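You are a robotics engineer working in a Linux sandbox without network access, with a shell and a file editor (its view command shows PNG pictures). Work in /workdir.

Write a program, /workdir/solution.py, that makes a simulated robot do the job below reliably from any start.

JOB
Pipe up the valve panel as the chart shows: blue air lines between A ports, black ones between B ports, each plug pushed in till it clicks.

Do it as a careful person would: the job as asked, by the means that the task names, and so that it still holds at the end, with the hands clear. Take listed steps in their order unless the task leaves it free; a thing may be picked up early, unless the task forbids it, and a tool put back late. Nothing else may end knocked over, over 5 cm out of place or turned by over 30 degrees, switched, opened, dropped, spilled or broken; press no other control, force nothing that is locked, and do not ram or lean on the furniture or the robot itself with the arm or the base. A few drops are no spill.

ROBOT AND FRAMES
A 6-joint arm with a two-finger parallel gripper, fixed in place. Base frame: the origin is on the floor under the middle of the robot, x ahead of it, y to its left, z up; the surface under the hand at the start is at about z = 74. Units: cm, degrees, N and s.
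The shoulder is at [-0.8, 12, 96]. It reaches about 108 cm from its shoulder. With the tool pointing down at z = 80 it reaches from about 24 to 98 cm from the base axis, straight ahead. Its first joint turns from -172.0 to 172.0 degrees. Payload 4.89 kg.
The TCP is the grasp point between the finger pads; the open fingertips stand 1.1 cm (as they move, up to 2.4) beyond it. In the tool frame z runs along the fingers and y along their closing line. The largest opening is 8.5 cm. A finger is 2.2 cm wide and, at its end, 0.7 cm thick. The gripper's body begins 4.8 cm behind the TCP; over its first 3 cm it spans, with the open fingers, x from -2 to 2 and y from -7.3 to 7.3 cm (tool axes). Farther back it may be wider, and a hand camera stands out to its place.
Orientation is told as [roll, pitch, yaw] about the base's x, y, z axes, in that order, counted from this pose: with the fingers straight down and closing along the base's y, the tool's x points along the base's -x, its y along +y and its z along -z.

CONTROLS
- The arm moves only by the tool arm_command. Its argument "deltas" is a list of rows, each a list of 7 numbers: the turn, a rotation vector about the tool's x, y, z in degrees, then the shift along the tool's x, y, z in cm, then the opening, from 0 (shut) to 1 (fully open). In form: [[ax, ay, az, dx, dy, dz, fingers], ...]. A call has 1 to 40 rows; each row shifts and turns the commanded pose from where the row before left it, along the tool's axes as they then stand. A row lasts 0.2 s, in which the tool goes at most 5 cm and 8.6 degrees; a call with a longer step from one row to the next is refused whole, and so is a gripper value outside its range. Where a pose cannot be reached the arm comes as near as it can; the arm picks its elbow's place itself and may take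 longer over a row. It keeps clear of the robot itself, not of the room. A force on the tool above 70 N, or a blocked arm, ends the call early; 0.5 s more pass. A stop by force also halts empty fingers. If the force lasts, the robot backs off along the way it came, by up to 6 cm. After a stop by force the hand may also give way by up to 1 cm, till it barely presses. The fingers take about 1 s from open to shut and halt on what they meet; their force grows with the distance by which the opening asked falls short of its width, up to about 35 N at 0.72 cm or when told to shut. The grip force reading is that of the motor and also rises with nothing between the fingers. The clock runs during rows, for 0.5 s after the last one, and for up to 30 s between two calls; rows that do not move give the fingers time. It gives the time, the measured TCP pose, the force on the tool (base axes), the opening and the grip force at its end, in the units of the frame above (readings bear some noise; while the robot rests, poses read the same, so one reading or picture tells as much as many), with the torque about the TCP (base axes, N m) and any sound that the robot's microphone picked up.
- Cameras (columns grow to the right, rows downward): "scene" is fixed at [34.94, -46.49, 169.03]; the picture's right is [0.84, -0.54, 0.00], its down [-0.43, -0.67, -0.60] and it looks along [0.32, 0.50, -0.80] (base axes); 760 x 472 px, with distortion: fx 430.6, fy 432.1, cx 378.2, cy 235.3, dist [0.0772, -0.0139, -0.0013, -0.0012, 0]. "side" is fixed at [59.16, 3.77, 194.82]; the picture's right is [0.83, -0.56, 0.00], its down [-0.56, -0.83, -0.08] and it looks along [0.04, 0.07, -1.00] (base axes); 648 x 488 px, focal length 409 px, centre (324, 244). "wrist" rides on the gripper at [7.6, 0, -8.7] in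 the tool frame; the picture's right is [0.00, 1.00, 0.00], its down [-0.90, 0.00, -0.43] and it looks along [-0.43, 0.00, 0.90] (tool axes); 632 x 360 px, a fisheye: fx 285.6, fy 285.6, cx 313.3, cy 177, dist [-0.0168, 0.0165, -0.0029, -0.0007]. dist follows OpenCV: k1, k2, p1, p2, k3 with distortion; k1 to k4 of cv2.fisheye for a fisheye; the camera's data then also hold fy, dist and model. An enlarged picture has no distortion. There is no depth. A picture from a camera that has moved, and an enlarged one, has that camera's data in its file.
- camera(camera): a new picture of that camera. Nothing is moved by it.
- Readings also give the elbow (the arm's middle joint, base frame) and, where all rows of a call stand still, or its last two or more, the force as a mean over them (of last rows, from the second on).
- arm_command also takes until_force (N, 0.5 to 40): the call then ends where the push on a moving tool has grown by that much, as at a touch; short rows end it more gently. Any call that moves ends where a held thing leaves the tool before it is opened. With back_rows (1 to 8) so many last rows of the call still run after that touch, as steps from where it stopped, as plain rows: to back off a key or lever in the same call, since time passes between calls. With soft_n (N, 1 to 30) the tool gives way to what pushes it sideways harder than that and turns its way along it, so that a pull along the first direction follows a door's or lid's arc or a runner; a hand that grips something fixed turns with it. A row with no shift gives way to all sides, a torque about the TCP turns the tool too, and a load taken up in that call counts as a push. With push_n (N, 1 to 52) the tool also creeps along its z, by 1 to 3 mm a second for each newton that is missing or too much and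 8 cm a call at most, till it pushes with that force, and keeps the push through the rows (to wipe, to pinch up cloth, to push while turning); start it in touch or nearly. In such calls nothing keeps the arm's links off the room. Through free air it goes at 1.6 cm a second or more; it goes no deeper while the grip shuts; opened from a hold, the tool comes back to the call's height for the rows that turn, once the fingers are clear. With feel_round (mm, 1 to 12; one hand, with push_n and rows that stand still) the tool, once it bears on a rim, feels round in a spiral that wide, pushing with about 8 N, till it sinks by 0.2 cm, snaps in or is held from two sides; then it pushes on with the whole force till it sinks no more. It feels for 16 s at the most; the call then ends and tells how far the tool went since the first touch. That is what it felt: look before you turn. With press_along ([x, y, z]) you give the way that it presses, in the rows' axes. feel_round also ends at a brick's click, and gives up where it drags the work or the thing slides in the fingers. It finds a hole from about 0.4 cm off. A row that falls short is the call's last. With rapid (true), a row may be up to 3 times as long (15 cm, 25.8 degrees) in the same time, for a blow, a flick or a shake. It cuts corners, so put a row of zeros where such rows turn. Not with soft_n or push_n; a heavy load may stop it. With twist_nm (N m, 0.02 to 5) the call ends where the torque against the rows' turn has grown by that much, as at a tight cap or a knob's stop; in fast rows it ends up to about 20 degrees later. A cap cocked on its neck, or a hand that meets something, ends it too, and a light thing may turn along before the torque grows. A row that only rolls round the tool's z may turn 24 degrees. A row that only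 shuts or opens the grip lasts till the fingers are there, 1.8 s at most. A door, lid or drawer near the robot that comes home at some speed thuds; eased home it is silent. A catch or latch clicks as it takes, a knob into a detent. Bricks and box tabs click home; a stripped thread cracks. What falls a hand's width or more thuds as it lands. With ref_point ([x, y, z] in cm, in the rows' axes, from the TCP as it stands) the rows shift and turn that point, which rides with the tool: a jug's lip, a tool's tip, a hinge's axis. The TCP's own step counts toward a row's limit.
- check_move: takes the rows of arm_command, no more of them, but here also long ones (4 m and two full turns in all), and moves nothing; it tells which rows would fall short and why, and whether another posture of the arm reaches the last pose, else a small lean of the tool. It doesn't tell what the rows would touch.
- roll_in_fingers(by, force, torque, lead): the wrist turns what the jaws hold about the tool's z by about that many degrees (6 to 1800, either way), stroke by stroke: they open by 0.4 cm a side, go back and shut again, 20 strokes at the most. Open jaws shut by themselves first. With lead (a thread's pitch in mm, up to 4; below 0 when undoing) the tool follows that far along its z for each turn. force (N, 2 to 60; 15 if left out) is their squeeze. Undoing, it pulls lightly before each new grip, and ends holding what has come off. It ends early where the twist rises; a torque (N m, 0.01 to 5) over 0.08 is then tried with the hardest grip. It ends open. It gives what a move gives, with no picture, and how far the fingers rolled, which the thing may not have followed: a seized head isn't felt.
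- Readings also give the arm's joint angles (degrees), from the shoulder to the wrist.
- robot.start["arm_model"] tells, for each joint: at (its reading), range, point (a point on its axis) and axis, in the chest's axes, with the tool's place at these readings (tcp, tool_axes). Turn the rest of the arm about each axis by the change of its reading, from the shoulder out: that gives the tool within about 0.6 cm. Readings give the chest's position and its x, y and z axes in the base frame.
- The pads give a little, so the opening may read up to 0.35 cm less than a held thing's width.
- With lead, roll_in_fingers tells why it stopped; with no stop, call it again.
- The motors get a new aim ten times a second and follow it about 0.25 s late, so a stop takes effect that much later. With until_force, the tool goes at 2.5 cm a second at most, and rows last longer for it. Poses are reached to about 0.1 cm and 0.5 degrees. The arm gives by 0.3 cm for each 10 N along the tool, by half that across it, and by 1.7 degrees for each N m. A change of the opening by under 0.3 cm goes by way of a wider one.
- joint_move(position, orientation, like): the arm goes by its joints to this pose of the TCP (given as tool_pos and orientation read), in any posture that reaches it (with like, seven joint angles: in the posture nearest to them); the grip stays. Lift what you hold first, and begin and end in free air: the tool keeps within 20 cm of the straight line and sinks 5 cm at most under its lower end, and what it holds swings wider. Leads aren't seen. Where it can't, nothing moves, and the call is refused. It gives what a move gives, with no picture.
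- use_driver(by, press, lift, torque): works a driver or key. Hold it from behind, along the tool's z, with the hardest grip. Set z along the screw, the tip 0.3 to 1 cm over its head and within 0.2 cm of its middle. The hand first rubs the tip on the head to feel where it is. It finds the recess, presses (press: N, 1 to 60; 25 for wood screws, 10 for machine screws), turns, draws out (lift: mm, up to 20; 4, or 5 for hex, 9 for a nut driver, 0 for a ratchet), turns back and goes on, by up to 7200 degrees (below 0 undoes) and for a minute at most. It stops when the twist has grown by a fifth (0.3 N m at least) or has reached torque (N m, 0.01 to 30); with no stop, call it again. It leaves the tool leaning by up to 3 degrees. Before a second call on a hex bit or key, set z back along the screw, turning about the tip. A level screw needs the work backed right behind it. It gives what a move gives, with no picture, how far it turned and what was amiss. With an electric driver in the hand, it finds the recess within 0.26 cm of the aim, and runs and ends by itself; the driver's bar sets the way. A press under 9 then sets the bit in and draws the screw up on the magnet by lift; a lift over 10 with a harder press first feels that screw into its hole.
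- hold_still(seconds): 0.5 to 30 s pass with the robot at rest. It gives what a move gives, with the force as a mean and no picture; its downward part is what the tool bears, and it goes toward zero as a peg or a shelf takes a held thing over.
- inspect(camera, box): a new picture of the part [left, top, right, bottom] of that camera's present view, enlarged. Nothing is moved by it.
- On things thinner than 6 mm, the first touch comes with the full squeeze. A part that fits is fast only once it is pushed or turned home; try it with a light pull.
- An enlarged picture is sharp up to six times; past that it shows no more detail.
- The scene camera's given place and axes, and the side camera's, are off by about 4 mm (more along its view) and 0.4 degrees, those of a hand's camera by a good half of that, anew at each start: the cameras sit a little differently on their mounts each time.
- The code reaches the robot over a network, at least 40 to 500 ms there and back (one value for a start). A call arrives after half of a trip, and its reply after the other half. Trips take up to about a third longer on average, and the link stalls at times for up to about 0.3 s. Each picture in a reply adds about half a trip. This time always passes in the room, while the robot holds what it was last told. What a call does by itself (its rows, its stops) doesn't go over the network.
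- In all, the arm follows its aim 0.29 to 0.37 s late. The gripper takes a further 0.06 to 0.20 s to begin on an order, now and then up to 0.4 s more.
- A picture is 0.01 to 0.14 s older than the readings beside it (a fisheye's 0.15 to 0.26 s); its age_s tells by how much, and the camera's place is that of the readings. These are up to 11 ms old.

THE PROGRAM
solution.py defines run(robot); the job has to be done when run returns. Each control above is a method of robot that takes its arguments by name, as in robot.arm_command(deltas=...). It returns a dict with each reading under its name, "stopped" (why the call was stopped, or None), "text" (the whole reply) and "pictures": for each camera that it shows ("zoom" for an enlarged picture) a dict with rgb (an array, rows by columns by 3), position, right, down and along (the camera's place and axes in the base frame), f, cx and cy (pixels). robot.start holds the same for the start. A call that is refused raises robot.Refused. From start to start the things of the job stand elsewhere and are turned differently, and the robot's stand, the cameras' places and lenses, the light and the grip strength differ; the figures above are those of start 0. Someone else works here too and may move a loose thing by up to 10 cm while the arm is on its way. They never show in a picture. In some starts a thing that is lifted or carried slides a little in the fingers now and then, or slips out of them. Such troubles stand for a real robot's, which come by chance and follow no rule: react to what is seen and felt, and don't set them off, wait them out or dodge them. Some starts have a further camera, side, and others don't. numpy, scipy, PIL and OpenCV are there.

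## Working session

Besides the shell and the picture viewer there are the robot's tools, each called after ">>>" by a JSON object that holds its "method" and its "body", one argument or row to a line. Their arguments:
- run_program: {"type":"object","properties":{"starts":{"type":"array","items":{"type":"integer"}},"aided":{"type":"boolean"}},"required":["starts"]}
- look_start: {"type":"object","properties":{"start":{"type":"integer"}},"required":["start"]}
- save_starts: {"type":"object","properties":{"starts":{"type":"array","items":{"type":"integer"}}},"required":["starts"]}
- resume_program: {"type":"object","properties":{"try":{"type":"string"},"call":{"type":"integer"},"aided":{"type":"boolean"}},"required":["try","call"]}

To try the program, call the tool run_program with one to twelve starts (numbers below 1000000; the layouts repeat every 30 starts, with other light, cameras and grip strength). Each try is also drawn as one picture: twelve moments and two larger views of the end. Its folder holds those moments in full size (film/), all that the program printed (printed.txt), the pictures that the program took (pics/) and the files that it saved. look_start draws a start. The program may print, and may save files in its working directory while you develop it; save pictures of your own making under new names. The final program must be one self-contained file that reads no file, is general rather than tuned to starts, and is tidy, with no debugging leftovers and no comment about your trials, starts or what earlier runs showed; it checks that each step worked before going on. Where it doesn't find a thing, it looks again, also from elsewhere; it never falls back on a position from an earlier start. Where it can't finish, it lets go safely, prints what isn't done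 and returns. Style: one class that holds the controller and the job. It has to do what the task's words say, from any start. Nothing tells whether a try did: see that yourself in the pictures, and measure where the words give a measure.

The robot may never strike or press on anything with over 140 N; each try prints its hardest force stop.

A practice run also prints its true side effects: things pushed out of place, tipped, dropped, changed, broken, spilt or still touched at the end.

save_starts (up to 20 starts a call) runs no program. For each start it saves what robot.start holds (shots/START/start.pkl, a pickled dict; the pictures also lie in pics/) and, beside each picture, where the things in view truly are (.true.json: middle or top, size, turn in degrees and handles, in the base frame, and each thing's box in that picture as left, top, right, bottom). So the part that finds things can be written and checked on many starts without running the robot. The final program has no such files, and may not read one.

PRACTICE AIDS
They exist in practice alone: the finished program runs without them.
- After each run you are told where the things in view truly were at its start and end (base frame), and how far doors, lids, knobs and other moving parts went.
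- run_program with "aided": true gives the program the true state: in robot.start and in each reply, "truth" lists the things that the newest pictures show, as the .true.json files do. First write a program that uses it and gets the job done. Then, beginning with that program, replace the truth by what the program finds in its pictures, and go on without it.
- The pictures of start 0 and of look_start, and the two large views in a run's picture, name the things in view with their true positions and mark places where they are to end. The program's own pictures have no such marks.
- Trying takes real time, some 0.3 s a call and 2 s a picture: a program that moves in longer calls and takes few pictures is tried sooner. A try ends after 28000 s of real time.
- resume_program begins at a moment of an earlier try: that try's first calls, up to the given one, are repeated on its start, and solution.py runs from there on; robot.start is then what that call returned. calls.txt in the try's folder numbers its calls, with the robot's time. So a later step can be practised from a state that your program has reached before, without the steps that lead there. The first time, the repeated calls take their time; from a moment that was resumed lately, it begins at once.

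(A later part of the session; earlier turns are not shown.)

```bash
cd /workdir; cat src/d_job.py
```

```text
    # ---------------------------------------------------------------- taking hold

    def grasp_pose(self, at, yaw):
        """The hand down on the bench at a place, with its yaw counted so that the wrist can roll to it."""
        pose = np.array([*at, GRIP_Z, yaw, 0.0])
        roll = self.arm_at(pose).roll
        pose[3] += roll - np.clip(wrapped(roll), -170, 170)
        return pose

    def plug_grasp(self, plug, tilt=0.0):
        """The hand round a plug; tilt is how far its pin points up, where its hose tips it onto an edge."""
        yaw = self.grasp_pose(plug.at - GRIP_BEHIND * heading(plug.heading), plug.heading)[3]
        middle = np.r_[plug.at, PLUG_Z + 1.3 * abs(np.sin(np.radians(tilt)))]
        return np.r_[middle - attitude(yaw, -tilt) @ HELD_MIDDLE, yaw, -tilt]

    def clutter(self, plug):
        """How many square cm of other hoses and plugs lie where the fingers go, or across the plug's neck."""
        offsets = grid((-2.5, 0), (1, 0), (0, 1), 7.0, 4.4, 0.1)
        along, across = offsets[..., 0], np.abs(offsets[..., 1])
        points = plug.at + offsets @ np.array([heading(plug.heading), heading(plug.heading + 90)])
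        own, other, brass = (self.read(self.plan, self.plan.layers[..., layer], points) > 0.8
                             for layer in (plug.colour, 1 - plug.colour, BRASS))
        hose = cKDTree(resampled([self.tail(plug)[:2], *plug.hose[:14]], 0.1))
        itself = (hose.query(points)[0] < 0.5) | ((across < 0.85) & (along > -2.5))
        taken = ndimage.binary_opening(other | ((own | brass) & ~itself), np.ones((2, 2)))
        traced = np.concatenate([mate.hose[14:] if mate is plug else mate.hose[:-14] for mate in self.plan.plugs])
        taken |= own & (cKDTree(traced).query(points)[0] < 0.25)
        return 0.01 * np.sum(taken & ((along > -2.0) | (across < 0.9)))

    def awkwardness(self, grasp):
        """What speaks against the hand going to a grasp; endless where it doesn't fit or reach."""
        gap = min(self.clearance(grasp), self.clearance(lifted(grasp, 10)))
        if gap < 0.3 or np.any((grasp[:2] < BENCH_CORNERS[0] + 1.5) | (grasp[:2] > BENCH_CORNERS[1] - 1.5)):
            return np.inf
        failed = sum(np.linalg.norm(grasp[:2] - place) < 1.5 for place in self.tried)
        return 2 * ramp(gap, 2, 0) + 20 * ramp(self.plan.fittings.query(grasp[:2])[0], 9, 6) + 7 * failed

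    def plug_cost(self, plug):
        clutter = self.clutter(plug)
        log('   clutter', plug.at, clutter)
        return (self.awkwardness(self.plug_grasp(plug)) + 6 * clutter + 10 * ramp(clutter, 0.3, 0.6)
                + 5 * (1 - plug.fit) + 20 * ramp(plug.fit, 0.7, 0.5))

    def hose_grasp(self, line, drawback):
        """The best hold on a line's hose alone, with its cost; drawback weighs how far along the hose it is."""
        best = SimpleNamespace(cost=np.inf)
        for index in range(6, min(len(line.way) - 2, int(2 * HOSE_LENGTH) - 6), 2):
            yaw = np.degrees(np.arctan2(*(line.way[index + 2] - line.way[index - 2])[::-1]))
            points = grid(line.way[index], heading(yaw), heading(yaw + 90), 2.8, 3.4, 0.1)
            own, other, brass = (self.read(self.plan, self.plan.layers[..., layer], points)
                                 for layer in (line.colour, 1 - line.colour, BRASS))
            width = 0.1 * own.sum(0).mean()
            cost = (drawback(index / 2) + 200 * (other + brass).mean()
                    + 60 * max(width - 0.52, 0) + 60 * max(0.3 - width, 0))
            for grasp in (self.grasp_pose(line.way[index], yaw + turn) for turn in (0, 180) if cost < best.cost):
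                total = cost + self.awkwardness(grasp) + abs(grasp[3]) / 100
                if total < best.cost:
                    best = SimpleNamespace(cost=total, grasp=grasp, along=index / 2, heading=yaw)
        return best

    def close_look(self, plug):
        """A plug as it lies now, seen from close above."""
        grasp = self.plug_grasp(plug)
        poses = [grasp + (*(ahead * heading(plug.heading)), rise, 0, 0)
                 for rise, ahead in ((12, 6), (12, 3), (12, 0), (16, 0), (16, -4))]
        pose = next((pose for pose in poses if min(self.clearance(pose), self.clearance(lifted(pose, 5))) > 1.5),
                    lifted(grasp, 10))
        self.opening = OPEN / WIDE
        self.travel(lifted(pose, 5), pose)
        plan = self.mosaic([self.look(CLOSE_BOX)], plug.at - 12, plug.at + 12, 0.04)
        dump('close', plan)
        for other in plan.plugs:
            if (other.colour == plug.colour and np.linalg.norm(other.at - plug.at) < 1.5
                    and abs(wrapped(other.heading - plug.heading)) < 25):
                return other
        raise RuntimeError("a plug no longer lies where it was seen")

    def see_pin(self, expected):
        """How far the pin of the plug between the fingers points up, and how far its tip seems out of place."""
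        view = self.look(HOLD_BOX)
        position, axes = self.measured()
        strip = grid(expected + (0.3, 0, 0), (0, 1, 0), (-1, 0, 0), 0.3, 4.0, 0.02)
        slope = ndimage.gaussian_filter1d(blueness(sample(view, position + strip @ axes.T)).mean(1), 2.5, order=1)
        along = np.linspace(0, 4, len(slope))
        root = along[np.argmin(np.where(np.abs(along - 1.75) < 1.05, slope, np.inf))]
        tip = along[np.argmax(np.where(np.abs(along - root - 1.0) < 0.7, slope, -np.inf))]
        log('  pin', root, tip, tip - root)
        return PIN_GAIN * (tip - root - PIN_SHOWS), tip - PIN_ENDS

    def pick(self, plug):
        """Grips a plug where it lies, with the hand tilted as the plug is."""
        self.tried.append(self.plug_grasp(plug)[:2])
        plug = self.close_look(plug)
        grasp = self.plug_grasp(plug)
        if self.clearance(grasp) < 0.1:
            raise RuntimeError("the hand has no room at a plug")
        log('pick', plug, grasp)
        self.move(lifted(grasp, 8), lifted(grasp, 4.5), speed=3.0, rest=1)
        if self.move(grasp, speed=0.4, until_force=5):
            self.settle(grasp, 0.07)
        elif self.measured()[0][2] > GRIP_Z + 0.2:
            raise RuntimeError("something lay in the fingers' way to a plug")
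        for _ in range(2):
            tilted = self.plug_grasp(plug, np.clip(self.see_pin(HELD_TIP)[0] - grasp[4], -16, 18))
            if abs(tilted[4] - grasp[4]) < 3 or self.clearance(tilted) < 0.1:
                break
            grasp = tilted
            log('  tilt', grasp)
            self.settle(grasp, 0.07)
        self.grip(0)
        position, axes = self.measured()
        log('  shut', self.reading['gripper_width'], position, self.force())
        if not self.holds_plug():
            self.let_go()
            raise RuntimeError("a plug was not caught cleanly")
        self.tip = axes.T @ (grasp[:3] + attitude(*grasp[3:]) @ HELD_TIP - position) * (1, 0, 1)

    def touch_down(self, grasp):
        """Lowers the nearly shut fingers at a grasp till they touch; gives the TCP's height there."""
        self.opening = NARROW / WIDE
        self.travel(lifted(grasp, 16), lifted(grasp, 10))
        self.settle(lifted(grasp, 4.5), 0.15)
        if self.move(lifted(self.pose(), -3.5), speed=0.4, until_force=5):
            self.move(lifted(self.pose(), -1.6), speed=0.2, until_force=3)
        return self.measured()[0][2]

    def pinch(self, grasp):
        """Grips a hose where it lies, with the fingertips just off the bench."""
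        self.tried.append(grasp[:2])
        height = self.touch_down(grasp)
        if height > TOUCH_Z + 0.35:
            raise RuntimeError("something lay in the fingers' way to a hose")
        self.move([*self.pose()[:2], height + 0.12, *grasp[3:]], rest=1)
        self.grip(0)
        log('pinch', grasp, self.measured()[0], self.reading['gripper_width'], self.force(), self.reading['grasp_force'])
        if not 0.1 < self.reading["gripper_width"] < 0.7:
            self.let_go()
            raise RuntimeError("a hose was not caught cleanly")

    def let_go(self):
        self.grip(OPEN)
        self.move(lifted(self.pose(), 10), speed=3.0)

    # ---------------------------------------------------------------- carrying lines

    def landing(self, line, side, port=None, reach=33.0):
        """The clearest place on one side for a line's free end, within reach of port, with a cost."""
        middle = side * 10.0 if port is None else PORT_Y[port]
        spots = np.array([(x, middle + side * out) for x in range(-24, -11, 2) for out in np.arange(-13, -2, 2) + reach
                          if np.hypot(x + 3.5, out) < reach])
        room = np.minimum(self.room(spots, line), self.room(spots + (0, 3 * side), line))
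        tight = [self.clearance(self.grasp_pose(spot - (2.5, 0), 90 * side)) < 1 for spot in spots]
        costs = ((spots[:, 0] + 17) ** 2 / 18 + np.abs(np.abs(spots[:, 1] - middle) - 27) / 8
                 - np.minimum(room, 7) + 5 * np.array(tight)
                 + sum(4 * ramp(np.linalg.norm(spots - place, axis=1), 5, 2) for place in self.drawn_to))
        return costs.min(), spots[np.argmin(costs)]

    def hoist(self, line, spot, length):
        """Draws a held line slowly up, till other lines have slid off its end; near spot if the reach is short.

        A line that lies on the panel's base plate is drawn aside first, lest its plug hook under a cylinder.
        """
        start = self.pose()
        low = lifted(start, 10)
        if start[0] > 0 and box_distance(line.way, PANEL[:1, :, :2]).min() < 0.3:
            low = np.array([0, 44 * np.sign(start[1]), BENCH + 16, 0, 0])
            log('  aside')
        tops = [np.array([*(low[:2] + share * (spot - low[:2])), BENCH + length + 20, 0, pitch])
                for share in np.linspace(0, 1, 11) for pitch in (0, -20, -40, -60)]
        top = next((top for top in tops if min(self.clearance(top), self.clearance(lifted(top, -6))) > 4), tops[-2])
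        log('  top', top)
        self.move(lifted(start, 4), speed=1.5)
        if not self.move(*self.route([lifted(start, 9), low, top]), speed=3.0, until_force=5):
            log('  snag', self.reading['stopped'], self.measured()[0], self.force())
            if self.reading["gripper_width"] > 0.1:
                self.travel(lifted(start, 10), lifted(start, 2), speed=2.0)
            self.let_go()
            raise RuntimeError("a line was caught, or slipped, as it was lifted")

    def lay_out(self, line, spot, side, length, part):
        """Lifts a held line till its length hangs free, and lays part of that down from spot toward the middle."""
        x, y, touch = spot[0] + HANGS_BEHIND, spot[1], BENCH + length - 2
        self.hoist(line, (x, y), length)
        top = self.pose()
        self.glide(self.eased([min(top[0], -4), top[1], top[2] - 5, *top[3:]]), self.eased([x, y, touch + 7, 0, 0]),
                   speed=1.5)
        self.glide(self.eased([x, y, touch, 0, 0]), self.eased([x, y - side * part * length, touch - part * length, 0, 0]),
                   speed=1.5)
        log('  laid', spot, self.eased([x, y, touch, 0, 0]), self.reading['gripper_width'])

    def clear_place(self):
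        """The hand down on a clear place nearby, within the hose's reach if a line has one end in."""
        here, fitted = self.pose(), self.half_fitted()
        spots = np.array([(x, y) for x in range(-24, -7, 2) for y in range(-48, 49, 2)], float)
        room = np.minimum(self.room(spots + (2, 0)), self.room(spots - (1, 0)))
        costs = np.linalg.norm(spots - here[:2], axis=1) / 20 - spots[:, 0] / 8 - np.minimum(room, 4.5)
        if fitted:
            costs += np.maximum(np.linalg.norm(spots - (-3.5, PORT_Y[fitted[0]]), axis=1) - 30, 0)
        return next(pose for pose in (self.grasp_pose(spot, 0) for spot in spots[np.argsort(costs)])
                    if min(self.clearance(pose), self.clearance(lifted(pose, 10))) > 2)

    def put_down(self):
        """Lays what is held on the bench."""
        here, pose = self.pose(), self.clear_place()
        log('put down', pose)
        self.travel([*here[:2], max(here[2], BENCH + 11), *here[3:]], lifted(pose, 8), lifted(pose, 2), speed=2.5)
        self.move(lifted(pose, 0.2), speed=0.4, until_force=4)
        self.let_go()

    def fetch(self, line, hold):
        """Brings a loose line whose plugs can't be gripped to the open bench, by its hose."""
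        side = np.sign(hold.grasp[1])
        length = max(hold.along, HOSE_LENGTH - hold.along) + 2 * PLUG_HALF + 2
        self.pinch(hold.grasp)
        self.lay_out(line, self.landing(line, side)[1], side, length, 0.72)
        self.move([*self.pose()[:2], BENCH + 6, 0, 0], speed=1.5)
        self.let_go()

    def draw_in(self, line, port, side, hold):
        """Brings the free end of a half-fitted line to the open bench by its hose, and points it sideways."""
        anchor = np.array([-3.5, PORT_Y[port]])
        x, y = spot = self.landing(line, side, port, 0.87 * hold.along)[1]
        height = 3 + min(LINE_LENGTH - hold.along, np.sqrt((0.93 * hold.along) ** 2 - np.sum((spot - anchor) ** 2)))
        yaw = np.clip(hold.grasp[3] + wrapped(80 * side - hold.heading), -125, 125)
        log('draw in', hold, x, y, height, yaw)
        self.pinch(hold.grasp)
        self.drawn_to.append(spot)
        inward = 0.8 * hold.grasp[:2] + 0.2 * anchor
        poses = ([*inward, BENCH + height, hold.grasp[3], 0], [x, y, BENCH + height, yaw, 0],
                 [x, y - side * 0.7 * (height - 5), BENCH + 5, yaw, 0])
        self.move(*self.route([self.eased(pose) for pose in poses]), speed=1.5, until_force=6)
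        self.let_go()

    # ---------------------------------------------------------------- plugging in

    def holds_plug(self):
        return 1.0 < self.reading["gripper_width"] < 1.55

    def resists_pull(self):
        """Whether the held plug stays in its port under a light pull."""
        depth = self.measured()[0][0]
        for back in (0.3, 0.5, 0.7):
            self.move([depth - back, *self.pose()[1:]], rest=3)
            log('  pull', self.measured()[0], self.force())
            if self.force()[0] > 3:
                self.move(self.pose() + (0.2, 0, 0, 0, 0))
                return True
        return False

    def seat(self, port):
        """The hand's pose with the held plug home in a port."""
        offset = np.median(self.offsets[1:] or self.offsets, 0) * (0, 1, 0.5)
        return np.r_[PORTS[port] + (PIN_LENGTH, 0, 0) - FINGERS_DOWN @ self.tip + offset, 0, 0]

    def push(self, port):
        """Pushes the held plug on till it clicks, tries it and lets go. If it won't go in, draws it back.

        The port counts as taken until the plug is felt or seen to be out of it.
        """
        self.plugged.add(port)
        self.clicked = False
        self.move([self.seat(port)[0] + 1.0, *self.pose()[1:]], speed=0.15, until_force=18)
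        log('  push', self.clicked, self.measured()[0], self.force(), self.reading['stopped'] is not None)
        if not self.clicked and self.holds_plug():
            self.move(self.pose(), rest=3, push_n=22, press_along=[-1, 0, 0], feel_round=4)
            log('  feel', self.clicked, self.measured()[0], self.force())
        offset = self.measured()[0] + FINGERS_DOWN @ self.tip - PORTS[port]
        if self.clicked and self.holds_plug() and self.resists_pull():
            self.offsets.append(offset)
            self.tried, self.drawn_to, self.regrips = [], [], 0
        else:
            free = self.holds_plug() and self.move(self.pose() - (5, 0, 0, 0, 0), speed=0.3, until_force=12)
            if free and self.holds_plug():
                self.plugged.discard(port)
                return False
            self.in_doubt = True
        self.let_go()
        return True

    def insert(self, port):
        """Brings the held plug to a port and pushes it in; lays it down if it sits badly in the hand."""
        seat = self.seat(port)
        self.travel(seat + (-7, 0, 7, 0, 0), seat + (-7, 0, 1, 0, 0), speed=2.5)
        tilt, shift = self.see_pin(self.tip)
        log('  hold', tilt, shift)
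        if (abs(tilt) < 5 and abs(shift) < 0.36) or self.regrips % 3 == 2:
            self.settle(seat - (PIN_LENGTH + 0.5, 0, 0, 0, 0), 0.06)
            log('  pre', port, seat, self.measured()[0], self.reading['gripper_width'])
            if self.push(port):
                return
        self.regrips += 1
        self.put_down()

    def reseat(self, port, gap):
        """Grips a plug that stands out of its port by gap, deep in the fingers, and pushes it home."""
        self.opening = OPEN / WIDE
        self.tip = HELD_TIP - (0, 0, 0.4)
        grasp = self.seat(port) - (gap, 0, 0, 0, 0)
        self.travel(lifted(grasp, 14), lifted(grasp, 6))
        self.settle(grasp, 0.06)
        self.grip(0)
        if not self.holds_plug():
            self.let_go()
            raise RuntimeError("a plug that stands out was not caught cleanly")
        if not self.push(port):
            self.put_down()

    def port_gap(self, view, port):
        """How far the plug in a port stands out, by where its bright collar begins; None if it holds no such plug."""
        patch = grid(PORTS[port] - (4.2, 0, 0), (0, 1, 0), (-1, 0, 0), 3.2, 5.0, 0.05)
        body = self.colours(view, patch, 0.05)[2:18, 24:41, port % 2].mean()
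        strip = grid(PORTS[port] + (-3.3, 0, 0.5), (0, 1, 0), (-1, 0, 0), 0.5, 2.2, 0.02)
        rise = ndimage.gaussian_filter1d(np.log(sample(view, strip)[..., 0] + 10).mean(1), 3, order=1)
        gap = -strip[np.argmax(rise), 0, 0] - COLLAR_OUT
        log('  port', port, body, gap)
        return gap if body > 0.45 else None

    def check_ports(self):
        """Looks at the plugs from above, and pushes home what stands out. True if none did."""
        self.opening = 1.0
        gaps = {}
        for side in (1, -1):
            ports = [port for port in self.plugged if side * PORT_Y[port] > 0]
            if ports:
                self.travel([-2.2, side * 12, BENCH + 26.3, 0, 6.5])
                view = self.look(SURVEY_BOX)
                gaps.update({port: self.port_gap(view, port) for port in ports})
        self.in_doubt = False
        self.plugged = {port for port, gap in gaps.items() if gap is not None}
        for port in sorted(self.plugged):
            if gaps[port] > 0.25:
                self.in_doubt = True
                self.reseat(port, gaps[port])
        return not self.in_doubt

    # ---------------------------------------------------------------- the job

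    def choose_line(self):
        """The easiest loose line to take next, with a plug to grip or else a grasp on its hose."""
        wanted = {pair[0] % 2 for pair in self.pairs if self.plugged.isdisjoint(pair)}
        for spots in (LEFT_SIDE * (1, self.side), LEFT_SIDE * (1, -self.side), WHOLE_BENCH):
            self.survey(spots)
            lines, options = self.loose_lines(), []
            for line in (line for line in lines if line.colour in wanted):
                cost = 4 * self.times_covered(line, lines) + 2 * (len(line.plugs) < 2)
                options += [(cost + self.plug_cost(plug) + plug.at[0] / 20, line, plug, None) for plug in line.plugs]
                hold = self.hose_grasp(line, lambda along: min(along, HOSE_LENGTH - along) / 5)
                options.append((cost + hold.cost + 7, line, None, hold))
            options = [option for option in options if np.isfinite(option[0])]
            log('options', [(round(float(o[0]), 1), o[1].colour, o[2].at if o[2] else 'hose') for o in options])
            if options:
                return min(options, key=lambda option: option[0])[1:]
        raise RuntimeError("no loose line was found")

    def start_line(self):
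        """Takes a loose line and plugs one end in; the middle ports first, while the bench before them is free."""
        line, plug, hold = self.choose_line()
        self.side = 1 if line.plugs[0].at[1] > 0 else -1
        if plug is None:
            self.fetch(line, hold)
            return
        pair = min((pair for pair in self.pairs if pair[0] % 2 == line.colour and self.plugged.isdisjoint(pair)),
                   key=lambda pair: abs(PORT_Y[list(pair)].mean() - 3 * self.side))
        self.survey([(-18, PORT_Y[list(pair)].mean() - 19 * self.side)], self.plan.views)
        options = []
        for side, port in ((1, pair[1]), (-1, pair[0])):
            cost, spot = self.landing(line, side, port)
            options.append((cost + 2 * (side != self.side), side, port, spot))
        _, side, port, spot = min(options, key=lambda option: option[0])
        log('line', pair, port, options)
        self.pick(plug)
        self.lay_out(line, spot, side, LINE_LENGTH, 0.5)
        self.insert(port)

    def free_end(self, port, side):
        """The line that sits in a port, with its loose plug if that can be found."""
        near = [(-15, PORT_Y[port] + side * out) for out in (6, 34)]
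        rear = PORTS[port] - (3.5, 0, 0)
        for spots in (near, near[:1] + [spot for spot in WHOLE_BENCH if np.linalg.norm(np.subtract(spot, near[0])) > 20]):
            self.survey(spots)
            view = min(self.plan.views, key=lambda view: np.linalg.norm(view.eye[:2] - rear[:2]))
            start = np.r_[on_plane(view, project(view, rear), 2, BENCH + 0.5)[:2], 180.0]
            plugs = [plug for plug in self.plan.plugs
                     if plug.colour == port % 2 and np.linalg.norm(plug.at - rear[:2]) < LINE_LENGTH]
            way, plug = self.trace(port % 2, start, plugs)
            if plug is not None:
                return SimpleNamespace(colour=port % 2, way=way, plugs=[plug])
        single = [line.plugs[0] for line in self.loose_lines()
                  if len(line.plugs) == 1 and any(line.plugs[0] is plug for plug in plugs)]
        return SimpleNamespace(colour=port % 2, way=way, plugs=single if len(single) == 1 else [])

    def finish_line(self, first, second):
        """Plugs the free end of the line that sits in first into second."""
        side = np.sign(PORT_Y[second] - PORT_Y[first])
        line = self.free_end(first, side)
        log('mate', first, [(q.at, q.heading, q.fit) for q in line.plugs])
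        by_plug = self.plug_cost(line.plugs[0]) if line.plugs else np.inf
        self.in_doubt |= not line.plugs
        hold = self.hose_grasp(line, lambda along: max(32 - along, 0) / 2 if along > 13 else np.inf)
        log('  costs', by_plug, hold.cost)
        if hold.cost + 9 < by_plug:
            self.draw_in(line, first, side, hold)
            return
        if np.isinf(by_plug):
            raise RuntimeError("the free end of a line can't be reached")
        self.pick(line.plugs[0])
        here = self.pose()
        inward = 0.9 * here[:2] + 0.1 * PORTS[first, :2]
        self.move(lifted(here, 3), self.eased([*inward, BENCH + 12, *here[3:]]), speed=2.5)
        self.insert(second)

    def half_fitted(self):
        """The ports of the line that has one end in, the fitted one first; or None."""
        return next((sorted(pair, key=lambda port: port not in self.plugged) for pair in self.pairs
                     if len(self.plugged.intersection(pair)) == 1), None)

    def undone(self):
        return [pair for pair in self.pairs if not self.plugged.issuperset(pair)]

    def recover(self):
        """After a setback: brings the hand into free air and lays down what it holds."""
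        here = self.pose()
        outward = (here[:3] - self.hub())[:2] / np.linalg.norm((here[:3] - self.hub())[:2])
        rise = np.clip(BENCH + 14 - here[2], 0, 10)
        ways = [here + (*(out * outward), rise, 0, 0) for out in (0, 6, -6, 12)]
        self.move(max(ways, key=lambda pose: min(self.clearance(pose), 3)), speed=2.0, until_force=20)
        if self.opening == 0 and self.reading["gripper_width"] > 0.1:
            self.put_down()
        elif self.opening == 0:
            self.let_go()

    def step(self):
        """Does the next part of the job. True once all is seen to be done."""
        if not self.pairs:
            self.find_panel()
            self.read_chart(self.calibrate())
        elif self.in_doubt or not self.undone():
            return self.check_ports() and not self.undone()
        elif self.half_fitted():
            self.finish_line(*self.half_fitted())
        else:
            self.start_line()
        return False

    def give_up(self):
        """Leaves the hand empty and clear, and tells what isn't done."""
        try:
            self.recover()
        except (RuntimeError, self.robot.Refused):
            self.robot.arm_command(deltas=[[0.0] * 6 + [OPEN / WIDE]])
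        if not self.pairs:
            print("Not done: no line is plugged in, since the panel or its chart could not be made out.")
        for first, second in self.undone():
            print(f"Not done: the line between the {'AB'[first % 2]} ports of blocks {first // 2 + 1} and "
                  f"{second // 2 + 1} from the left.")
        if self.pairs and not self.undone():
            print("Not done: a plug could not be confirmed to be home.")

    def work(self):
        """Goes on step by step, over setbacks, till the job is done or the steps have run out."""
        troubled = False
        for _ in range(MOST_STEPS):
            try:
                if troubled:
                    troubled = False
                    self.recover()
                if self.step():
                    print("All six air lines are plugged in as the chart shows.")
                    return
            except (RuntimeError, self.robot.Refused) as trouble:
                print(f"Setback: {trouble}.")
                log('TROUBLE', trouble)
                troubled = self.in_doubt = True
        self.give_up()
```

```bash
cd /workdir; cat src/a_head.py
```

```text
"""Pipes up the valve panel: finds it, reads the chart, then plugs in line after line.

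All planning is done in the panel's frame: the origin lies on the floor under the middle of the
row of ports, x points into the panel, y to the left and z up. Lengths are in cm, angles in degrees.
A hand pose is (x, y, z, yaw, pitch); at pitch 0 the fingers point down, below 0 they lean ahead.
"""
from types import SimpleNamespace

import cv2
import numpy as np
from scipy import ndimage
from scipy.optimize import least_squares, linear_sum_assignment
from scipy.spatial import cKDTree
from scipy.spatial.transform import Rotation

BENCH = 74.0
FINGERS_DOWN = np.diag([-1.0, 1.0, -1.0])
MOST_STEPS = 80    # the job takes 14 if nothing goes wrong

# The panel: six blocks, each with an A port and, to its right, a B port.
PORT_Y = np.array([22.9, 19.1, 14.5, 10.7, 5.4, 1.6, -2.3, -6.1, -10.0, -13.8, -19.1, -22.9])
PORT_Z = BENCH + 3.55
LETTER_Z = BENCH + 5.17
PORTS = np.stack([0 * PORT_Y, PORT_Y, 0 * PORT_Y + PORT_Z], 1)

NAME_Z = BENCH + 6.62

# What stands on the bench, as boxes (lowest corner, highest corner).
PANEL = np.array([[(0.0, -26.3, 0.0), (15.2, 26.3, 0.9)], [(0.0, -24.9, 0.0), (12.6, 24.9, 7.8)],
                  [(1.1, -13.8, 0.0), (10.6, 5.5, 10.6)]]) + (0.0, 0.0, BENCH)
CHART = np.array([[(16.3, -21.6, 0.0), (34.0, 21.6, 0.3)], [(16.3, -21.6, 0.0), (20.5, 21.6, 10.0)]]
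                 + [[(16.3 + 1.4 * i, -21.6, 6.5 + 3.5 * i), (21.0 + 1.4 * i, 21.6, 10.0 + 3.5 * i)]
                    for i in range(1, 8)]) + (0.0, 0.0, BENCH)
WALL = np.array([[(36.0, -90.0, 0.0), (60.0, 90.0, 200.0)]])
SEATED_PLUG = np.array([(-3.6, -0.7, -0.7), (0.0, 0.7, 0.7)])
CHART_MIDDLE, CHART_DOWN = np.array([23.3, 0.0, BENCH + 20.5]), np.array([-0.371, 0.0, -0.929])
BENCH_CORNERS = np.array([(-33.0, -59.0), (35.0, 59.0)])

# The arm and the hand.
UPPER_ARM, FOREARM, WRIST_SIDE, WRIST_LINK, HAND_LENGTH = 42.5, 39.2, 13.3, 10.0, 24.2
SHOULDER_LIMIT = (20, 45, 70, 105), (-24, -13.5, -13, -2)    # by the first joint, to miss the stand
WIDE, OPEN, NARROW = 8.5, 2.7, 1.8
SURVEY_BOX, CLOSE_BOX, HOLD_BOX = (180, 0, 450, 260), (200, 0, 430, 200), (240, 160, 390, 310)

# The air lines.
BLUE, BLACK, BRASS, SEEN, GLOW = range(5)    # the two colours, and the other layers of a plan
HOSE_LENGTH, PLUG_HALF, PIN_LENGTH = 39.3, 2.3, 1.2
LINE_LENGTH = HOSE_LENGTH + 2 * PLUG_HALF    # hanging from one plug
COLLAR_OUT = 2.62                            # from a port to the collar of a plug that is home
PLUG_Z = BENCH + 0.6                         # its axis, when it lies on the bench
TOUCH_Z = BENCH + 2.42                       # the TCP, when the nearly shut fingers touch the bench
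GRIP_BEHIND, GRIP_Z = 0.7, TOUCH_Z + 0.12    # the TCP behind the plug's middle, and its height
HELD_MIDDLE = np.array([-GRIP_BEHIND, 0.0, GRIP_Z - PLUG_Z])    # of a plug in the fingers, in the tool frame
HELD_TIP = HELD_MIDDLE - (PLUG_HALF, 0.0, 0.0)
PIN_SHOWS, PIN_ENDS, PIN_GAIN = 0.84, 2.42, 32.0    # a level pin as the hand camera sees it; degrees of tilt per cm
HANGS_BEHIND = 5.3                           # a line held by its plug, behind the TCP
SWING_ROWS = 6                               # one swing of a hanging line

# Places on the bench to look at.
LEFT_SIDE = np.array([(15, 40), (-13, 44), (-16, 17)])
WHOLE_BENCH = [(x, side * y) for side in (1, -1) for x, y in ((22, 32), (8, 50), (-2, 32), (-20, 44), (-18, 12))]


def attitude(yaw, pitch=0.0):
    """The tool's axes (columns) for a hand pose."""
    return Rotation.from_euler("yz", [pitch, yaw], degrees=True).as_matrix() @ FINGERS_DOWN


def heading(angle):
    return np.array([np.cos(np.radians(angle)), np.sin(np.radians(angle))])


def wrapped(angle):
    return (angle + 180.0) % 360.0 - 180.0


def project(view, points):
    """Pixels of points, in a fisheye or an enlarged (pinhole) picture."""
    q = (np.asarray(points, float) - view.eye) @ view.axes.T
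    if view.dist is None:
        return q[..., :2] / np.maximum(q[..., 2:], 1e-6) * view.f + view.centre
    radius = np.linalg.norm(q[..., :2], axis=-1, keepdims=True) + 1e-9
    angle = np.arctan2(radius, q[..., 2:])
    bent = angle * np.polyval([*view.dist[::-1], 1.0], angle ** 2)
    return q[..., :2] * bent / radius * view.f + view.centre


def rays(view, pixels):
    """Unit directions of pixels."""
    flat = (np.asarray(pixels, float) - view.centre) / view.f
    radius = np.linalg.norm(flat, axis=-1, keepdims=True) + 1e-9
    angle = np.arctan(radius) if view.dist is None else radius
    if view.dist is not None:
        for _ in range(6):
            angle = radius / np.polyval([*view.dist[::-1], 1.0], angle ** 2)
    return np.concatenate([flat * np.sin(angle) / radius, np.cos(angle)], -1) @ view.axes


def on_plane(view, pixels, axis, value):
    """Where pixels lie if one coordinate is known."""
    ray = rays(view, pixels)
    return view.eye + ray * ((value - view.eye[axis]) / ray[..., axis])[..., None]


def sample(view, points):
    """The picture's colours at a grid of points; 0 outside the picture."""
    pixels = project(view, points).astype(np.float32)
    return cv2.remap(view.rgb, pixels[..., 0], pixels[..., 1], cv2.INTER_LINEAR).astype(np.float32)


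def grid(centre, across, down, width, height, step):
    """Points of a flat patch, in rows and columns."""
    u = np.linspace(-width / 2, width / 2, int(round(width / step)) + 1)
    v = np.linspace(-height / 2, height / 2, int(round(height / step)) + 1)
    return np.asarray(centre) + u[None, :, None] * np.asarray(across) + v[:, None, None] * np.asarray(down)


def blueness(rgb):
    """Above 0 for blue, below 0 for brass, whatever the brightness."""
    level = np.log(rgb.astype(np.float32) + 10.0)
    return level[..., 2] - (level[..., 0] + level[..., 1]) / 2


def ramp(value, zero, one):
    return np.clip((value - zero) / (one - zero), 0.0, 1.0)


def lifted(pose, height):
    return np.asarray(pose, float) + (0.0, 0.0, height, 0.0, 0.0)


def resampled(points, step):
    """Points along a polyline, step apart."""
    length = np.r_[0.0, np.cumsum(np.linalg.norm(np.diff(points, axis=0), axis=1))]
    marks = np.linspace(0, length[-1], int(length[-1] / step) + 2)
    return np.stack([np.interp(marks, length, column) for column in np.transpose(points)], 1)


def corners(box):
    return np.array([(x, y, z) for x in box[:, 0] for y in box[:, 1] for z in box[:, 2]])


def box_distance(points, boxes):
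    """How far each point is from the nearest box; below 0 inside one."""
    beyond = np.maximum(boxes[:, 0] - points[..., None, :], points[..., None, :] - boxes[:, 1])
    return (np.linalg.norm(np.maximum(beyond, 0), axis=-1) + np.minimum(beyond.max(-1), 0)).min(-1)


class Piper:
    def __init__(self, robot):
        self.robot = robot
        self.reading = robot.start
        self.origin = np.zeros(3)            # the panel's frame in the base frame
        self.turn = 0.0
        self.camera_error = np.zeros(6)      # shift and turn of the hand camera, in its own axes
        self.mount = None                    # the hand camera's place in the tool frame
        self.opening = 1.0
        self.aim = self.measured()           # the commanded position and axes
        self.yaw = 0.0                       # the commanded yaw, counted on past half turns
        self.clicked = False                 # a plug was heard to snap in
        self.in_doubt = False                # a plug may have come out, so the ports need a look
        self.fixtures = np.concatenate([PANEL, CHART * (1, 1.4, 1)])    # wide till the chart is found
        self.pairs = []                      # the ports to be joined
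        self.plugged = set()
        self.plan = None                     # the latest plan of the bench
        self.side = 1                        # where the last line came from: 1 left, -1 right
        self.tip = HELD_TIP                  # of the held plug, in the tool frame
        self.tried = []                      # the places of the grasps since the last plug went in
        self.drawn_to = []                   # and the places that a free end was drawn to
        self.offsets = [np.zeros(3)]         # how far from their expected places the plugs went in
        self.regrips = 0                     # how often the present plug was put down to grip it better

    # ---------------------------------------------------------------- frames and motion

    def frame(self):
        return Rotation.from_euler("z", self.turn, degrees=True).as_matrix()

    def set_frame(self, origin, turn):
        position, axes = self.frame() @ self.aim[0] + self.origin, self.frame() @ self.aim[1]
        self.yaw += wrapped(self.turn - turn)
        self.origin, self.turn = np.asarray(origin, float), turn
        self.aim = self.frame().T @ (position - self.origin), self.frame().T @ axes

    def measured(self, reading=None):
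        reading = reading or self.reading
        axes = Rotation.from_euler("xyz", reading["orientation"], degrees=True).as_matrix() @ FINGERS_DOWN
        return self.frame().T @ (np.array(reading["tool_pos"]) - self.origin), self.frame().T @ axes

    def pose(self):
        """The commanded pose as (x, y, z, yaw, pitch)."""
        position, axes = self.aim
        yaw = np.degrees(np.arctan2(-axes[0, 1], axes[1, 1]))
        pitch = np.degrees(np.arctan2(axes[2, 0], -axes[2, 2]))
        return np.array([*position, self.yaw + wrapped(yaw - self.yaw), pitch])

    def hub(self):
        """The point where the axes of the first two joints meet."""
        start = self.robot.start
        return self.frame().T @ (np.r_[start["arm_model"]["point"][0][:2], 0] + start["chest position"] - self.origin)

    def force(self):
        return self.frame().T @ np.array(self.reading.get("mean force", self.reading["force"]))

    def steps(self, poses, speed):
        """Rows that lead through poses, each with the commanded pose and yaw after it."""
        position, axes = self.aim
        last, steps = self.pose(), []
        for pose in np.array(poses, float):
            change = pose - last
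            count = int(np.ceil(max(np.linalg.norm(change[:3]) / speed, np.linalg.norm(change[3:]) / 7.5, 1)))
            for between in np.linspace(last, pose, count + 1)[1:]:
                new_axes = attitude(*between[3:])
                turn = Rotation.from_matrix(axes.T @ new_axes).as_rotvec(degrees=True)
                row = [*turn, *(axes.T @ (between[:3] - position)), self.opening]
                position, axes = between[:3], new_axes
                steps.append(([float(v) for v in row], (position, axes), between[3]))
            last = pose
        return steps

    def move(self, *poses, speed=4.5, rest=0, **feel):
        """Goes through poses at speed cm a row, then rests some rows.

        A move by feel returns False if it ends early; for any other move that is an error.
        """
        steps = self.steps(poses, speed)
        steps += [([0.0] * 6 + [self.opening], *steps[-1][1:])] * rest
        for first in range(0, len(steps), 40):
            part = steps[first:first + 40]
            self.reading = self.robot.arm_command(deltas=[step[0] for step in part], **feel)
            self.clicked |= "snap" in str(self.reading.get("heard"))
            self.in_doubt |= "pop" in str(self.reading.get("heard"))
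            position, axes = self.measured()
            off = Rotation.from_matrix(part[-1][1][1].T @ axes).magnitude()
            if self.reading["stopped"] or np.linalg.norm(position - part[-1][1][0]) > 1.5 or off > 0.06:
                nearest = min(part, key=lambda step: np.linalg.norm(step[1][0] - position)
                              + 10 * np.linalg.norm(step[1][1] - axes))
                self.aim, self.yaw = (position, axes), nearest[2]
                if feel:
                    return False
                raise RuntimeError(f"a move ended early ({self.reading['stopped'] or 'out of reach'})")
            self.aim, self.yaw = part[-1][1:]
        return True

    def settle(self, pose, within):
        """Goes to a pose and corrects what the arm falls short by."""
        self.move(pose, speed=2.0, rest=1)
        for _ in range(3):
            error = pose[:3] - self.measured()[0]
            if np.abs(error).max() < within:
                break
            self.move(self.pose() + (*(0.6 * error), 0, 0), rest=1)

    def grip(self, width):
        self.opening = width / WIDE
        self.move(self.pose(), rest=1)

    def arm_at(self, pose):
        """The arm for a hand pose: its stretch, whether it is cramped, its wrist roll, and balls over its links."""
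        hub, axes = self.hub(), attitude(*pose[3:])
        outer = pose[:3] - HAND_LENGTH * axes[:, 2]
        radius = max(np.linalg.norm((outer - hub)[:2]), WRIST_SIDE + 0.1)
        bearing = np.degrees(np.arctan2(*(outer - hub)[1::-1]) - np.arcsin(WRIST_SIDE / radius))
        ahead, left = np.r_[heading(bearing), 0.0], np.r_[heading(bearing + 90), 0.0]
        link = np.cross(axes[:, 2], left)
        inner = outer - WRIST_LINK * link / np.linalg.norm(link)
        out, up = (inner - hub) @ ahead, (inner - hub)[2]
        stretch = np.hypot(out, up)
        spread = np.arccos(np.clip((UPPER_ARM ** 2 + stretch ** 2 - FOREARM ** 2) / (2 * UPPER_ARM * stretch), -1, 1))
        shoulder = np.arctan2(out, up) - spread
        elbow = hub + UPPER_ARM * (np.sin(shoulder) * ahead + (0, 0, np.cos(shoulder)))
        balls = np.concatenate([np.linspace(pose[:3] - 14 * axes[:, 2], outer, 3), np.linspace(outer, inner, 3),
                                np.linspace(inner, inner - 15 * left, 4),
                                np.linspace(inner - WRIST_SIDE * left, elbow, 6)])
        cramped = (np.degrees(shoulder) < np.interp(bearing + self.turn, *SHOULDER_LIMIT) or stretch < 19
                   or np.linalg.norm((pose[:3] - hub)[:2]) < 27)
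        return SimpleNamespace(stretch=stretch, cramped=cramped, roll=bearing - pose[3], balls=balls)

    def clearance(self, pose, width=OPEN):
        """The least gap between the fixtures and the hand or arm; far below 0 if out of reach."""
        pose = np.asarray(pose, float)
        arm = self.arm_at(pose)
        if arm.cramped or arm.stretch > UPPER_ARM + FOREARM - 0.8:
            return -10.0
        half = width / 2
        balls = [(x * depth, side * y, z, radius) for side in (-1, 1) for x in (-1, 1) for depth, y, z, radius in (
            (0.7, half + 0.4, 2.0, 0.45), (0.3, half + 0.8, 0.7, 0.9), (0.3, half + 1.9, -1.7, 1.4),
            (0.6, 3.7 + 0.45 * half, -4.4, 1.4), (0.6, 4.4 + 0.3 * half, -5.7, 1.4),
            (0.6, 5.0 + 0.2 * half, -7.0, 1.4), (0.0, 4.8, -9.0, 1.9), (0.0, 2.0, -5.5, 2.1))]
        balls = np.array(balls + [(0, 0, -10.5, 4.2), (8.0, 0, -9.5, 2.6), (-4.2, 0, -9.0, 2.6), (-4.2, 0, -13.0, 2.6)])
        boxes = np.array([*self.fixtures, *WALL] + [PORTS[port] + SEATED_PLUG for port in self.plugged])
        return min((box_distance(pose[:3] + balls[:, :3] @ attitude(*pose[3:]).T, boxes) - balls[:, 3]).min(),
                   box_distance(arm.balls, boxes).min() - 5.5)

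    def eased(self, pose):
        """The pose, leant back or pushed out as far as it takes to keep the arm off its own stand."""
        pose = np.array(pose, float)
        outward = (pose[:3] - self.hub())[:2] / np.linalg.norm((pose[:3] - self.hub())[:2])
        for _ in range(40):
            if not self.arm_at(pose).cramped:
                break
            may_lean = pose[2] > BENCH + 12 and pose[4] < 24 and heading(pose[3]) @ outward > 0.6
            pose += (0, 0, 0, 0, 3) if may_lean else (*outward, 0, 0, 0)
        return pose

    def route(self, poses):
        """Poses with others between them that lead over the panel, round the chart and round the stand."""
        path, last = [], self.pose()
        for pose in np.array(poses, float):
            count = int(max(np.linalg.norm(pose[:3] - last[:3]) / 6, abs(pose[3] - last[3]) / 45)) + 1
            for between in np.linspace(last, pose, count + 1)[1:-1]:
                between = self.eased(between)
                for _ in range(20):
                    if self.arm_at(between).cramped or self.clearance(between, WIDE * self.opening) > 1.0:
                        break
                    between += (-1.5, 0, 1.0 * (between[2] < BENCH + 18), 0, 0)
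                path.append(self.eased(between))
            path.append(pose)
            last = pose
        return path

    def travel(self, *poses, speed=4.5):
        """A move through free air, to rest; there any drift of the commanded pose is worked off."""
        self.move(*self.route(poses), speed=speed, rest=2)
        position, axes = self.measured()
        askew = np.linalg.norm(axes - self.aim[1]) > 0.025
        self.aim = 0.75 * self.aim[0] + 0.25 * position, axes if askew else self.aim[1]

    def glide(self, *poses, speed):
        """A move that leaves a hanging line at rest, since its speed is smoothed over one swing."""
        scale = np.array([1, 1, 1, 0.4, 0.4])
        path = np.array([self.pose(), *self.route(poses)]) * scale
        length = np.linalg.norm(np.diff(path, axis=0), axis=1).sum()
        rows = resampled(path, max(speed, length / (38 - SWING_ROWS))) / scale
        rows = np.pad(rows, ((SWING_ROWS - 2, SWING_ROWS - 1), (0, 0)), mode="edge")
        self.move(*np.lib.stride_tricks.sliding_window_view(rows, SWING_ROWS, axis=0).mean(-1))

    # ---------------------------------------------------------------- the hand camera

    def view_of(self, picture, error=None):
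        """A picture with its camera in the panel's frame, corrected for the error of its mount."""
        error = self.camera_error if error is None else error
        u, _, v = np.linalg.svd(np.array([picture["right"], picture["down"], picture["along"]], float))
        axes = u @ v @ self.frame()
        eye = self.frame().T @ (np.asarray(picture["position"]) - self.origin) + error[:3] @ axes
        return SimpleNamespace(
            rgb=np.ascontiguousarray(picture["rgb"]), picture=picture, eye=eye,
            axes=Rotation.from_rotvec(error[3:], degrees=True).as_matrix() @ axes,
            f=np.array([picture["f"], picture.get("fy", picture["f"])]),
            centre=np.array([picture["cx"], picture["cy"]]),
            dist=np.array(picture["dist"]) if picture.get("model") == "fisheye" else None,
            reading=self.reading)

    def look(self, box=None):
        if box is None:
            return self.view_of(self.robot.camera(camera="wrist")["pictures"]["wrist"])
        return self.view_of(self.robot.inspect(camera="wrist", box=list(box))["pictures"]["zoom"])

    def viewpoint(self, target, heights):
        """A pose in reach from which the survey box shows target, from as nearly above as may be."""
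        options = []
        for height in heights:
            for back in np.arange(-12, 31, 3.0):
                for inward in (0, 5, 10):
                    eye = np.array([target[0] - back, target[1] - np.sign(target[1]) * inward, BENCH + height])
                    pitch = 16.0 - np.degrees(np.arctan2(back, height))
                    pose = np.r_[eye - attitude(0, pitch) @ self.mount, 0, pitch]
                    options.append((abs(back - 6) + 3 * inward + 2 * (heights[0] - height), pose))
        options.sort(key=lambda option: option[0])
        return next((pose for _, pose in options if self.clearance(pose, WIDE) > 3), None)

    # ---------------------------------------------------------------- finding the panel

    @staticmethod
    def match_panel(view):
        """The panel's place and turn from its row of blue A labels and brass ports, with a score up to 12."""
        tint = blueness(cv2.GaussianBlur(view.rgb, (0, 0), 0.7))
        tint -= ndimage.median_filter(tint[::3, ::3], 9).repeat(3, 0).repeat(3, 1)[:tint.shape[0], :tint.shape[1]]
        _, _, stats, centres = cv2.connectedComponentsWithStats(
            cv2.dilate((tint > 0.25).astype(np.uint8), np.ones((3, 3), np.uint8)))
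        spots = on_plane(view, centres[1:][stats[1:, 4] < 500], 2, LETTER_Z)[:, :2]
        spots = spots[np.linalg.norm(spots - view.eye[:2], axis=1) < 90]
        labels, best = PORT_Y[::2], (0.0, None)
        for left in spots:
            for right in spots:
                span = np.linalg.norm(left - right)
                along = (left - right) / max(span, 1e-6)
                inward = np.array([along[1], -along[0]])
                if inward @ (left - view.eye[:2]) < 5:
                    continue
                for i, j in zip(*np.nonzero(np.abs(labels[:, None] - labels - span) < 0.08 * span)):
                    scale = span / (labels[i] - labels[j])
                    middle = left - along * labels[i] * scale
                    ports = middle + PORT_Y[:, None] * along * scale
                    gaps = np.linalg.norm(ports[::2, None] - spots, axis=2).min(1)
                    if np.sum(gaps < 1.0) < 4:
                        continue
                    pixels = project(view, np.c_[ports, PORTS[:, 2]])
                    brass = ndimage.map_coordinates(ndimage.minimum_filter(tint, 5), pixels.T[::-1], order=1)
                    score = ramp(gaps, 1.5, 0.5).sum() + ramp(brass, -0.05, -0.15).sum() / 2
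                    if score > best[0]:
                        best = score, (middle, np.degrees(np.arctan2(inward[1], inward[0])))
        return best

    def find_panel(self):
        """Looks round the bench until the panel shows, and takes its frame."""
        self.set_frame(np.zeros(3), 0.0)
        self.move([*self.aim[0][:2], max(self.aim[0][2], BENCH + 30), *self.pose()[3:]])
        for pitch in (-15, -30):
            for bearing in (0, 35, -35, 65, -65):
                bearings = np.linspace(np.degrees(np.arctan2(*(self.aim[0] - self.hub())[1::-1])), bearing, 4)[1:]
                self.move(*(self.eased([*(self.hub()[:2] + 40 * heading(angle)), BENCH + 26, angle, pitch])
                            for angle in bearings), rest=2)
                score, found = self.match_panel(self.look())
                log('match', bearing, pitch, score, found)
                if score > 9.5:
                    self.set_frame([*found[0], 0.0], found[1])
                    return
        raise RuntimeError("the valve panel was not found")

    @staticmethod
    def find_port(view, index, reach):
        """The pixel of an empty port's middle, sought within reach of where it should be, or None."""
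        step = 0.04
        offsets = grid((0, 0), (1, 0), (0, 1), 1.76, 1.76, step)
        hexagon = np.max([np.abs(offsets @ heading(a)) for a in (0, 60, 120)], 0)
        radius = np.linalg.norm(offsets, axis=-1)
        ring = (ramp(hexagon, 0.70, 0.66) * ramp(hexagon, 0.43, 0.47)).astype(np.float32)
        hole = ramp(radius, 0.37, 0.33).astype(np.float32)
        points = grid(PORTS[index], (0, -1, 0), (0, 0, -1), 1.76 + 2 * reach, 1.76 + 2 * reach, step)
        patch = sample(view, points)
        light = np.log(patch.mean(-1) + 10)
        fit = np.minimum(cv2.matchTemplate(-blueness(patch), ring, cv2.TM_CCOEFF_NORMED),
                         cv2.matchTemplate(-light, hole, cv2.TM_CCOEFF_NORMED))
        row, column = np.unravel_index(np.argmax(fit), fit.shape)
        if fit[row, column] < 0.7:
            return None
        window = np.s_[row:row + len(hole), column:column + len(hole)]
        light, points = light[window], points[window]
        dark, pale = np.median(light[radius < 0.2]), np.median(light[(radius > 0.42) & (radius < 0.6)])
        weight = ramp(light, 0.3 * dark + 0.7 * pale, 0.7 * dark + 0.3 * pale) * (radius < 0.5)
        return project(view, np.tensordot(weight, points, 2) / weight.sum())

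    def adjust(self, views, reach, slack=3.0):
        """Fits the panel's frame and the camera's mount to the ports seen in views; slack is that of the height."""
        sights = []
        for view in views:
            view = self.view_of(view.picture)
            pixels = [self.find_port(view, index, reach) for index in range(len(PORTS))]
            seen = [index for index, pixel in enumerate(pixels) if pixel is not None]
            if seen:
                sights.append((view.picture, PORTS[seen], np.array([pixels[index] for index in seen])))
        if not sights:
            return 0, np.inf

        def misfit(values):
            turn = Rotation.from_euler("z", values[3], degrees=True).as_matrix()
            parts = []
            for picture, ports, pixels in sights:
                view, ports = self.view_of(picture, values[4:]), ports @ turn.T + values[:3]
                distance = np.linalg.norm(ports - view.eye, axis=1, keepdims=True)
                parts.append(((project(view, ports) - pixels) / view.f * distance / 0.03).ravel())
            return np.concatenate(parts + [values[:3] / (3, 3, slack), values[4:7] / 0.25, values[7:] / 0.3])

        fit = least_squares(misfit, np.r_[np.zeros(4), self.camera_error], loss="soft_l1")
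        self.camera_error = fit.x[4:]
        self.set_frame(self.origin + self.frame() @ fit.x[:3], self.turn + fit.x[3])
        return sum(len(sight[1]) for sight in sights), 0.03 * np.median(np.abs(fit.fun[:-9]))

    def feel_bench(self):
        """Sets the frame's height by a touch on a clear place, since a plug is gripped just above the bench."""
        self.survey([(-14, 0)])
        error = self.touch_down(self.clear_place()) - TOUCH_Z
        self.move(lifted(self.pose(), 10), speed=3.0)
        log('bench', error)
        if abs(error) > 0.35:
            raise RuntimeError("the bench was not felt where it was seen")
        self.set_frame(self.origin + (0, 0, error), self.turn)

    def calibrate(self):
        """Fixes the panel and the camera's mount exactly, from several sides; gives the six blocks' names."""
        views = []
        for y in (11, -12):
            self.move(self.eased([-11, y, BENCH + 18, 0, -31]), rest=2)
            views.append(self.look((190, 10, 440, 230)))
        if self.adjust(views, 1.6)[0] < 8:
            raise RuntimeError("the ports were not seen")
        for pose in ([-9, -10, BENCH + 10, 35, -25], [-6, 0, BENCH + 9, 0, -45], [-9, 10, BENCH + 10, -35, -25],
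                     [-6, 3.5, BENCH + 7, 0, 0]):
            self.move(self.eased(pose), rest=2)
            views.append(self.look((200, 70, 430, 300)))
        position, axes = self.measured()
        self.mount = axes.T @ (views[-1].eye - position)
        count, misfit = self.adjust(views, 0.6)
        log('first fit', count, misfit, self.origin, self.turn, self.camera_error)
        if count < 18 or misfit > 0.04:
            raise RuntimeError("the ports could not be measured")
        self.feel_bench()
        self.adjust(views, 0.6, slack=0.003)
        log('calib', count, misfit, self.origin, self.turn, self.camera_error)
        return [self.word(self.view_of(views[block // 3].picture),
                          grid((0, y, NAME_Z), (0, -1, 0), (0, 0, -1), 5.6, 1.36, 0.02))
                for block, y in enumerate(PORT_Y.reshape(6, 2).mean(1))]

    # ---------------------------------------------------------------- reading the chart

    @staticmethod
    def word(view, points):
        """The shape of the word printed on a patch, at a fixed size, fit for comparing by a dot product."""
        light = sample(view, points).mean(-1)
        ink = ramp(light, *np.percentile(light, (70, 4)))
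        marks, _ = ndimage.label(ink > 0.5)
        letters = (marks > 0) & ~np.isin(marks, np.r_[marks[0], marks[-1], marks[:, 0], marks[:, -1]])
        left, top, width, height = cv2.boundingRect(ndimage.binary_opening(letters, iterations=2).astype(np.uint8))
        if width == 0:
            return np.zeros(160 * 32)
        shape = cv2.resize(ink[top:top + height, left:left + width], (160, 32), interpolation=cv2.INTER_AREA)
        shape = cv2.GaussianBlur(shape, (0, 0), 1.5).ravel()
        return (shape - shape.mean()) / np.linalg.norm(shape - shape.mean())

    def chart_rows(self, view, names):
        """Where the chart's middle is and which two blocks each of its rows names, or None."""
        sheet = grid(CHART_MIDDLE, (0, -1, 0), CHART_DOWN, 50, 28, 0.1)
        marks, count = ndimage.label(blueness(cv2.GaussianBlur(sample(view, sheet), (0, 0), 1)) > 0.45)
        bars = [sheet[marks == mark] for mark in range(1, count + 1)]
        bars = [bar for bar in bars if 8.5 < np.ptp(bar[:, 1]) < 11 and np.ptp(bar[:, 2]) < 2]
        if len(bars) != 3:
            return None
        words = []
        for bar in bars:
            across = np.linalg.svd(bar - bar.mean(0), full_matrices=False)[2][0]
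            across *= -np.sign(across[1])
            words += [self.word(view, grid(bar.mean(0) + side * 13.5 * across + 1.3 * CHART_DOWN,
                                           across, CHART_DOWN, 11.6, 4.6, 0.04)) for side in (-1, 1)]
        likeness = np.array(words) @ np.array(names).T
        _, blocks = linear_sum_assignment(likeness, maximize=True)
        log('chart', blocks, likeness[range(6), blocks], np.sort(likeness, 1)[:, -2], np.concatenate(bars)[:, 1].mean())
        if likeness[range(6), blocks].min() < 0.7:
            return None
        return np.concatenate(bars)[:, 1].mean(), blocks.reshape(3, 2)

    def read_chart(self, names):
        """Takes from the chart which ports are to be joined, and notes where it stands."""
        for y in (3, 9, -4):
            self.travel(self.eased([1.5, y, BENCH + 38.5, 0, -52]))
            found = self.chart_rows(self.look((133, 0, 493, 240)), names)
            if found is not None:
                self.fixtures = np.concatenate([PANEL, CHART + (0, found[0], 0)])
                self.pairs = [tuple(sorted(int(2 * block + colour) for block in row))
                              for row in found[1] for colour in (BLUE, BLACK)]
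                return
        raise RuntimeError("the chart could not be read")
```

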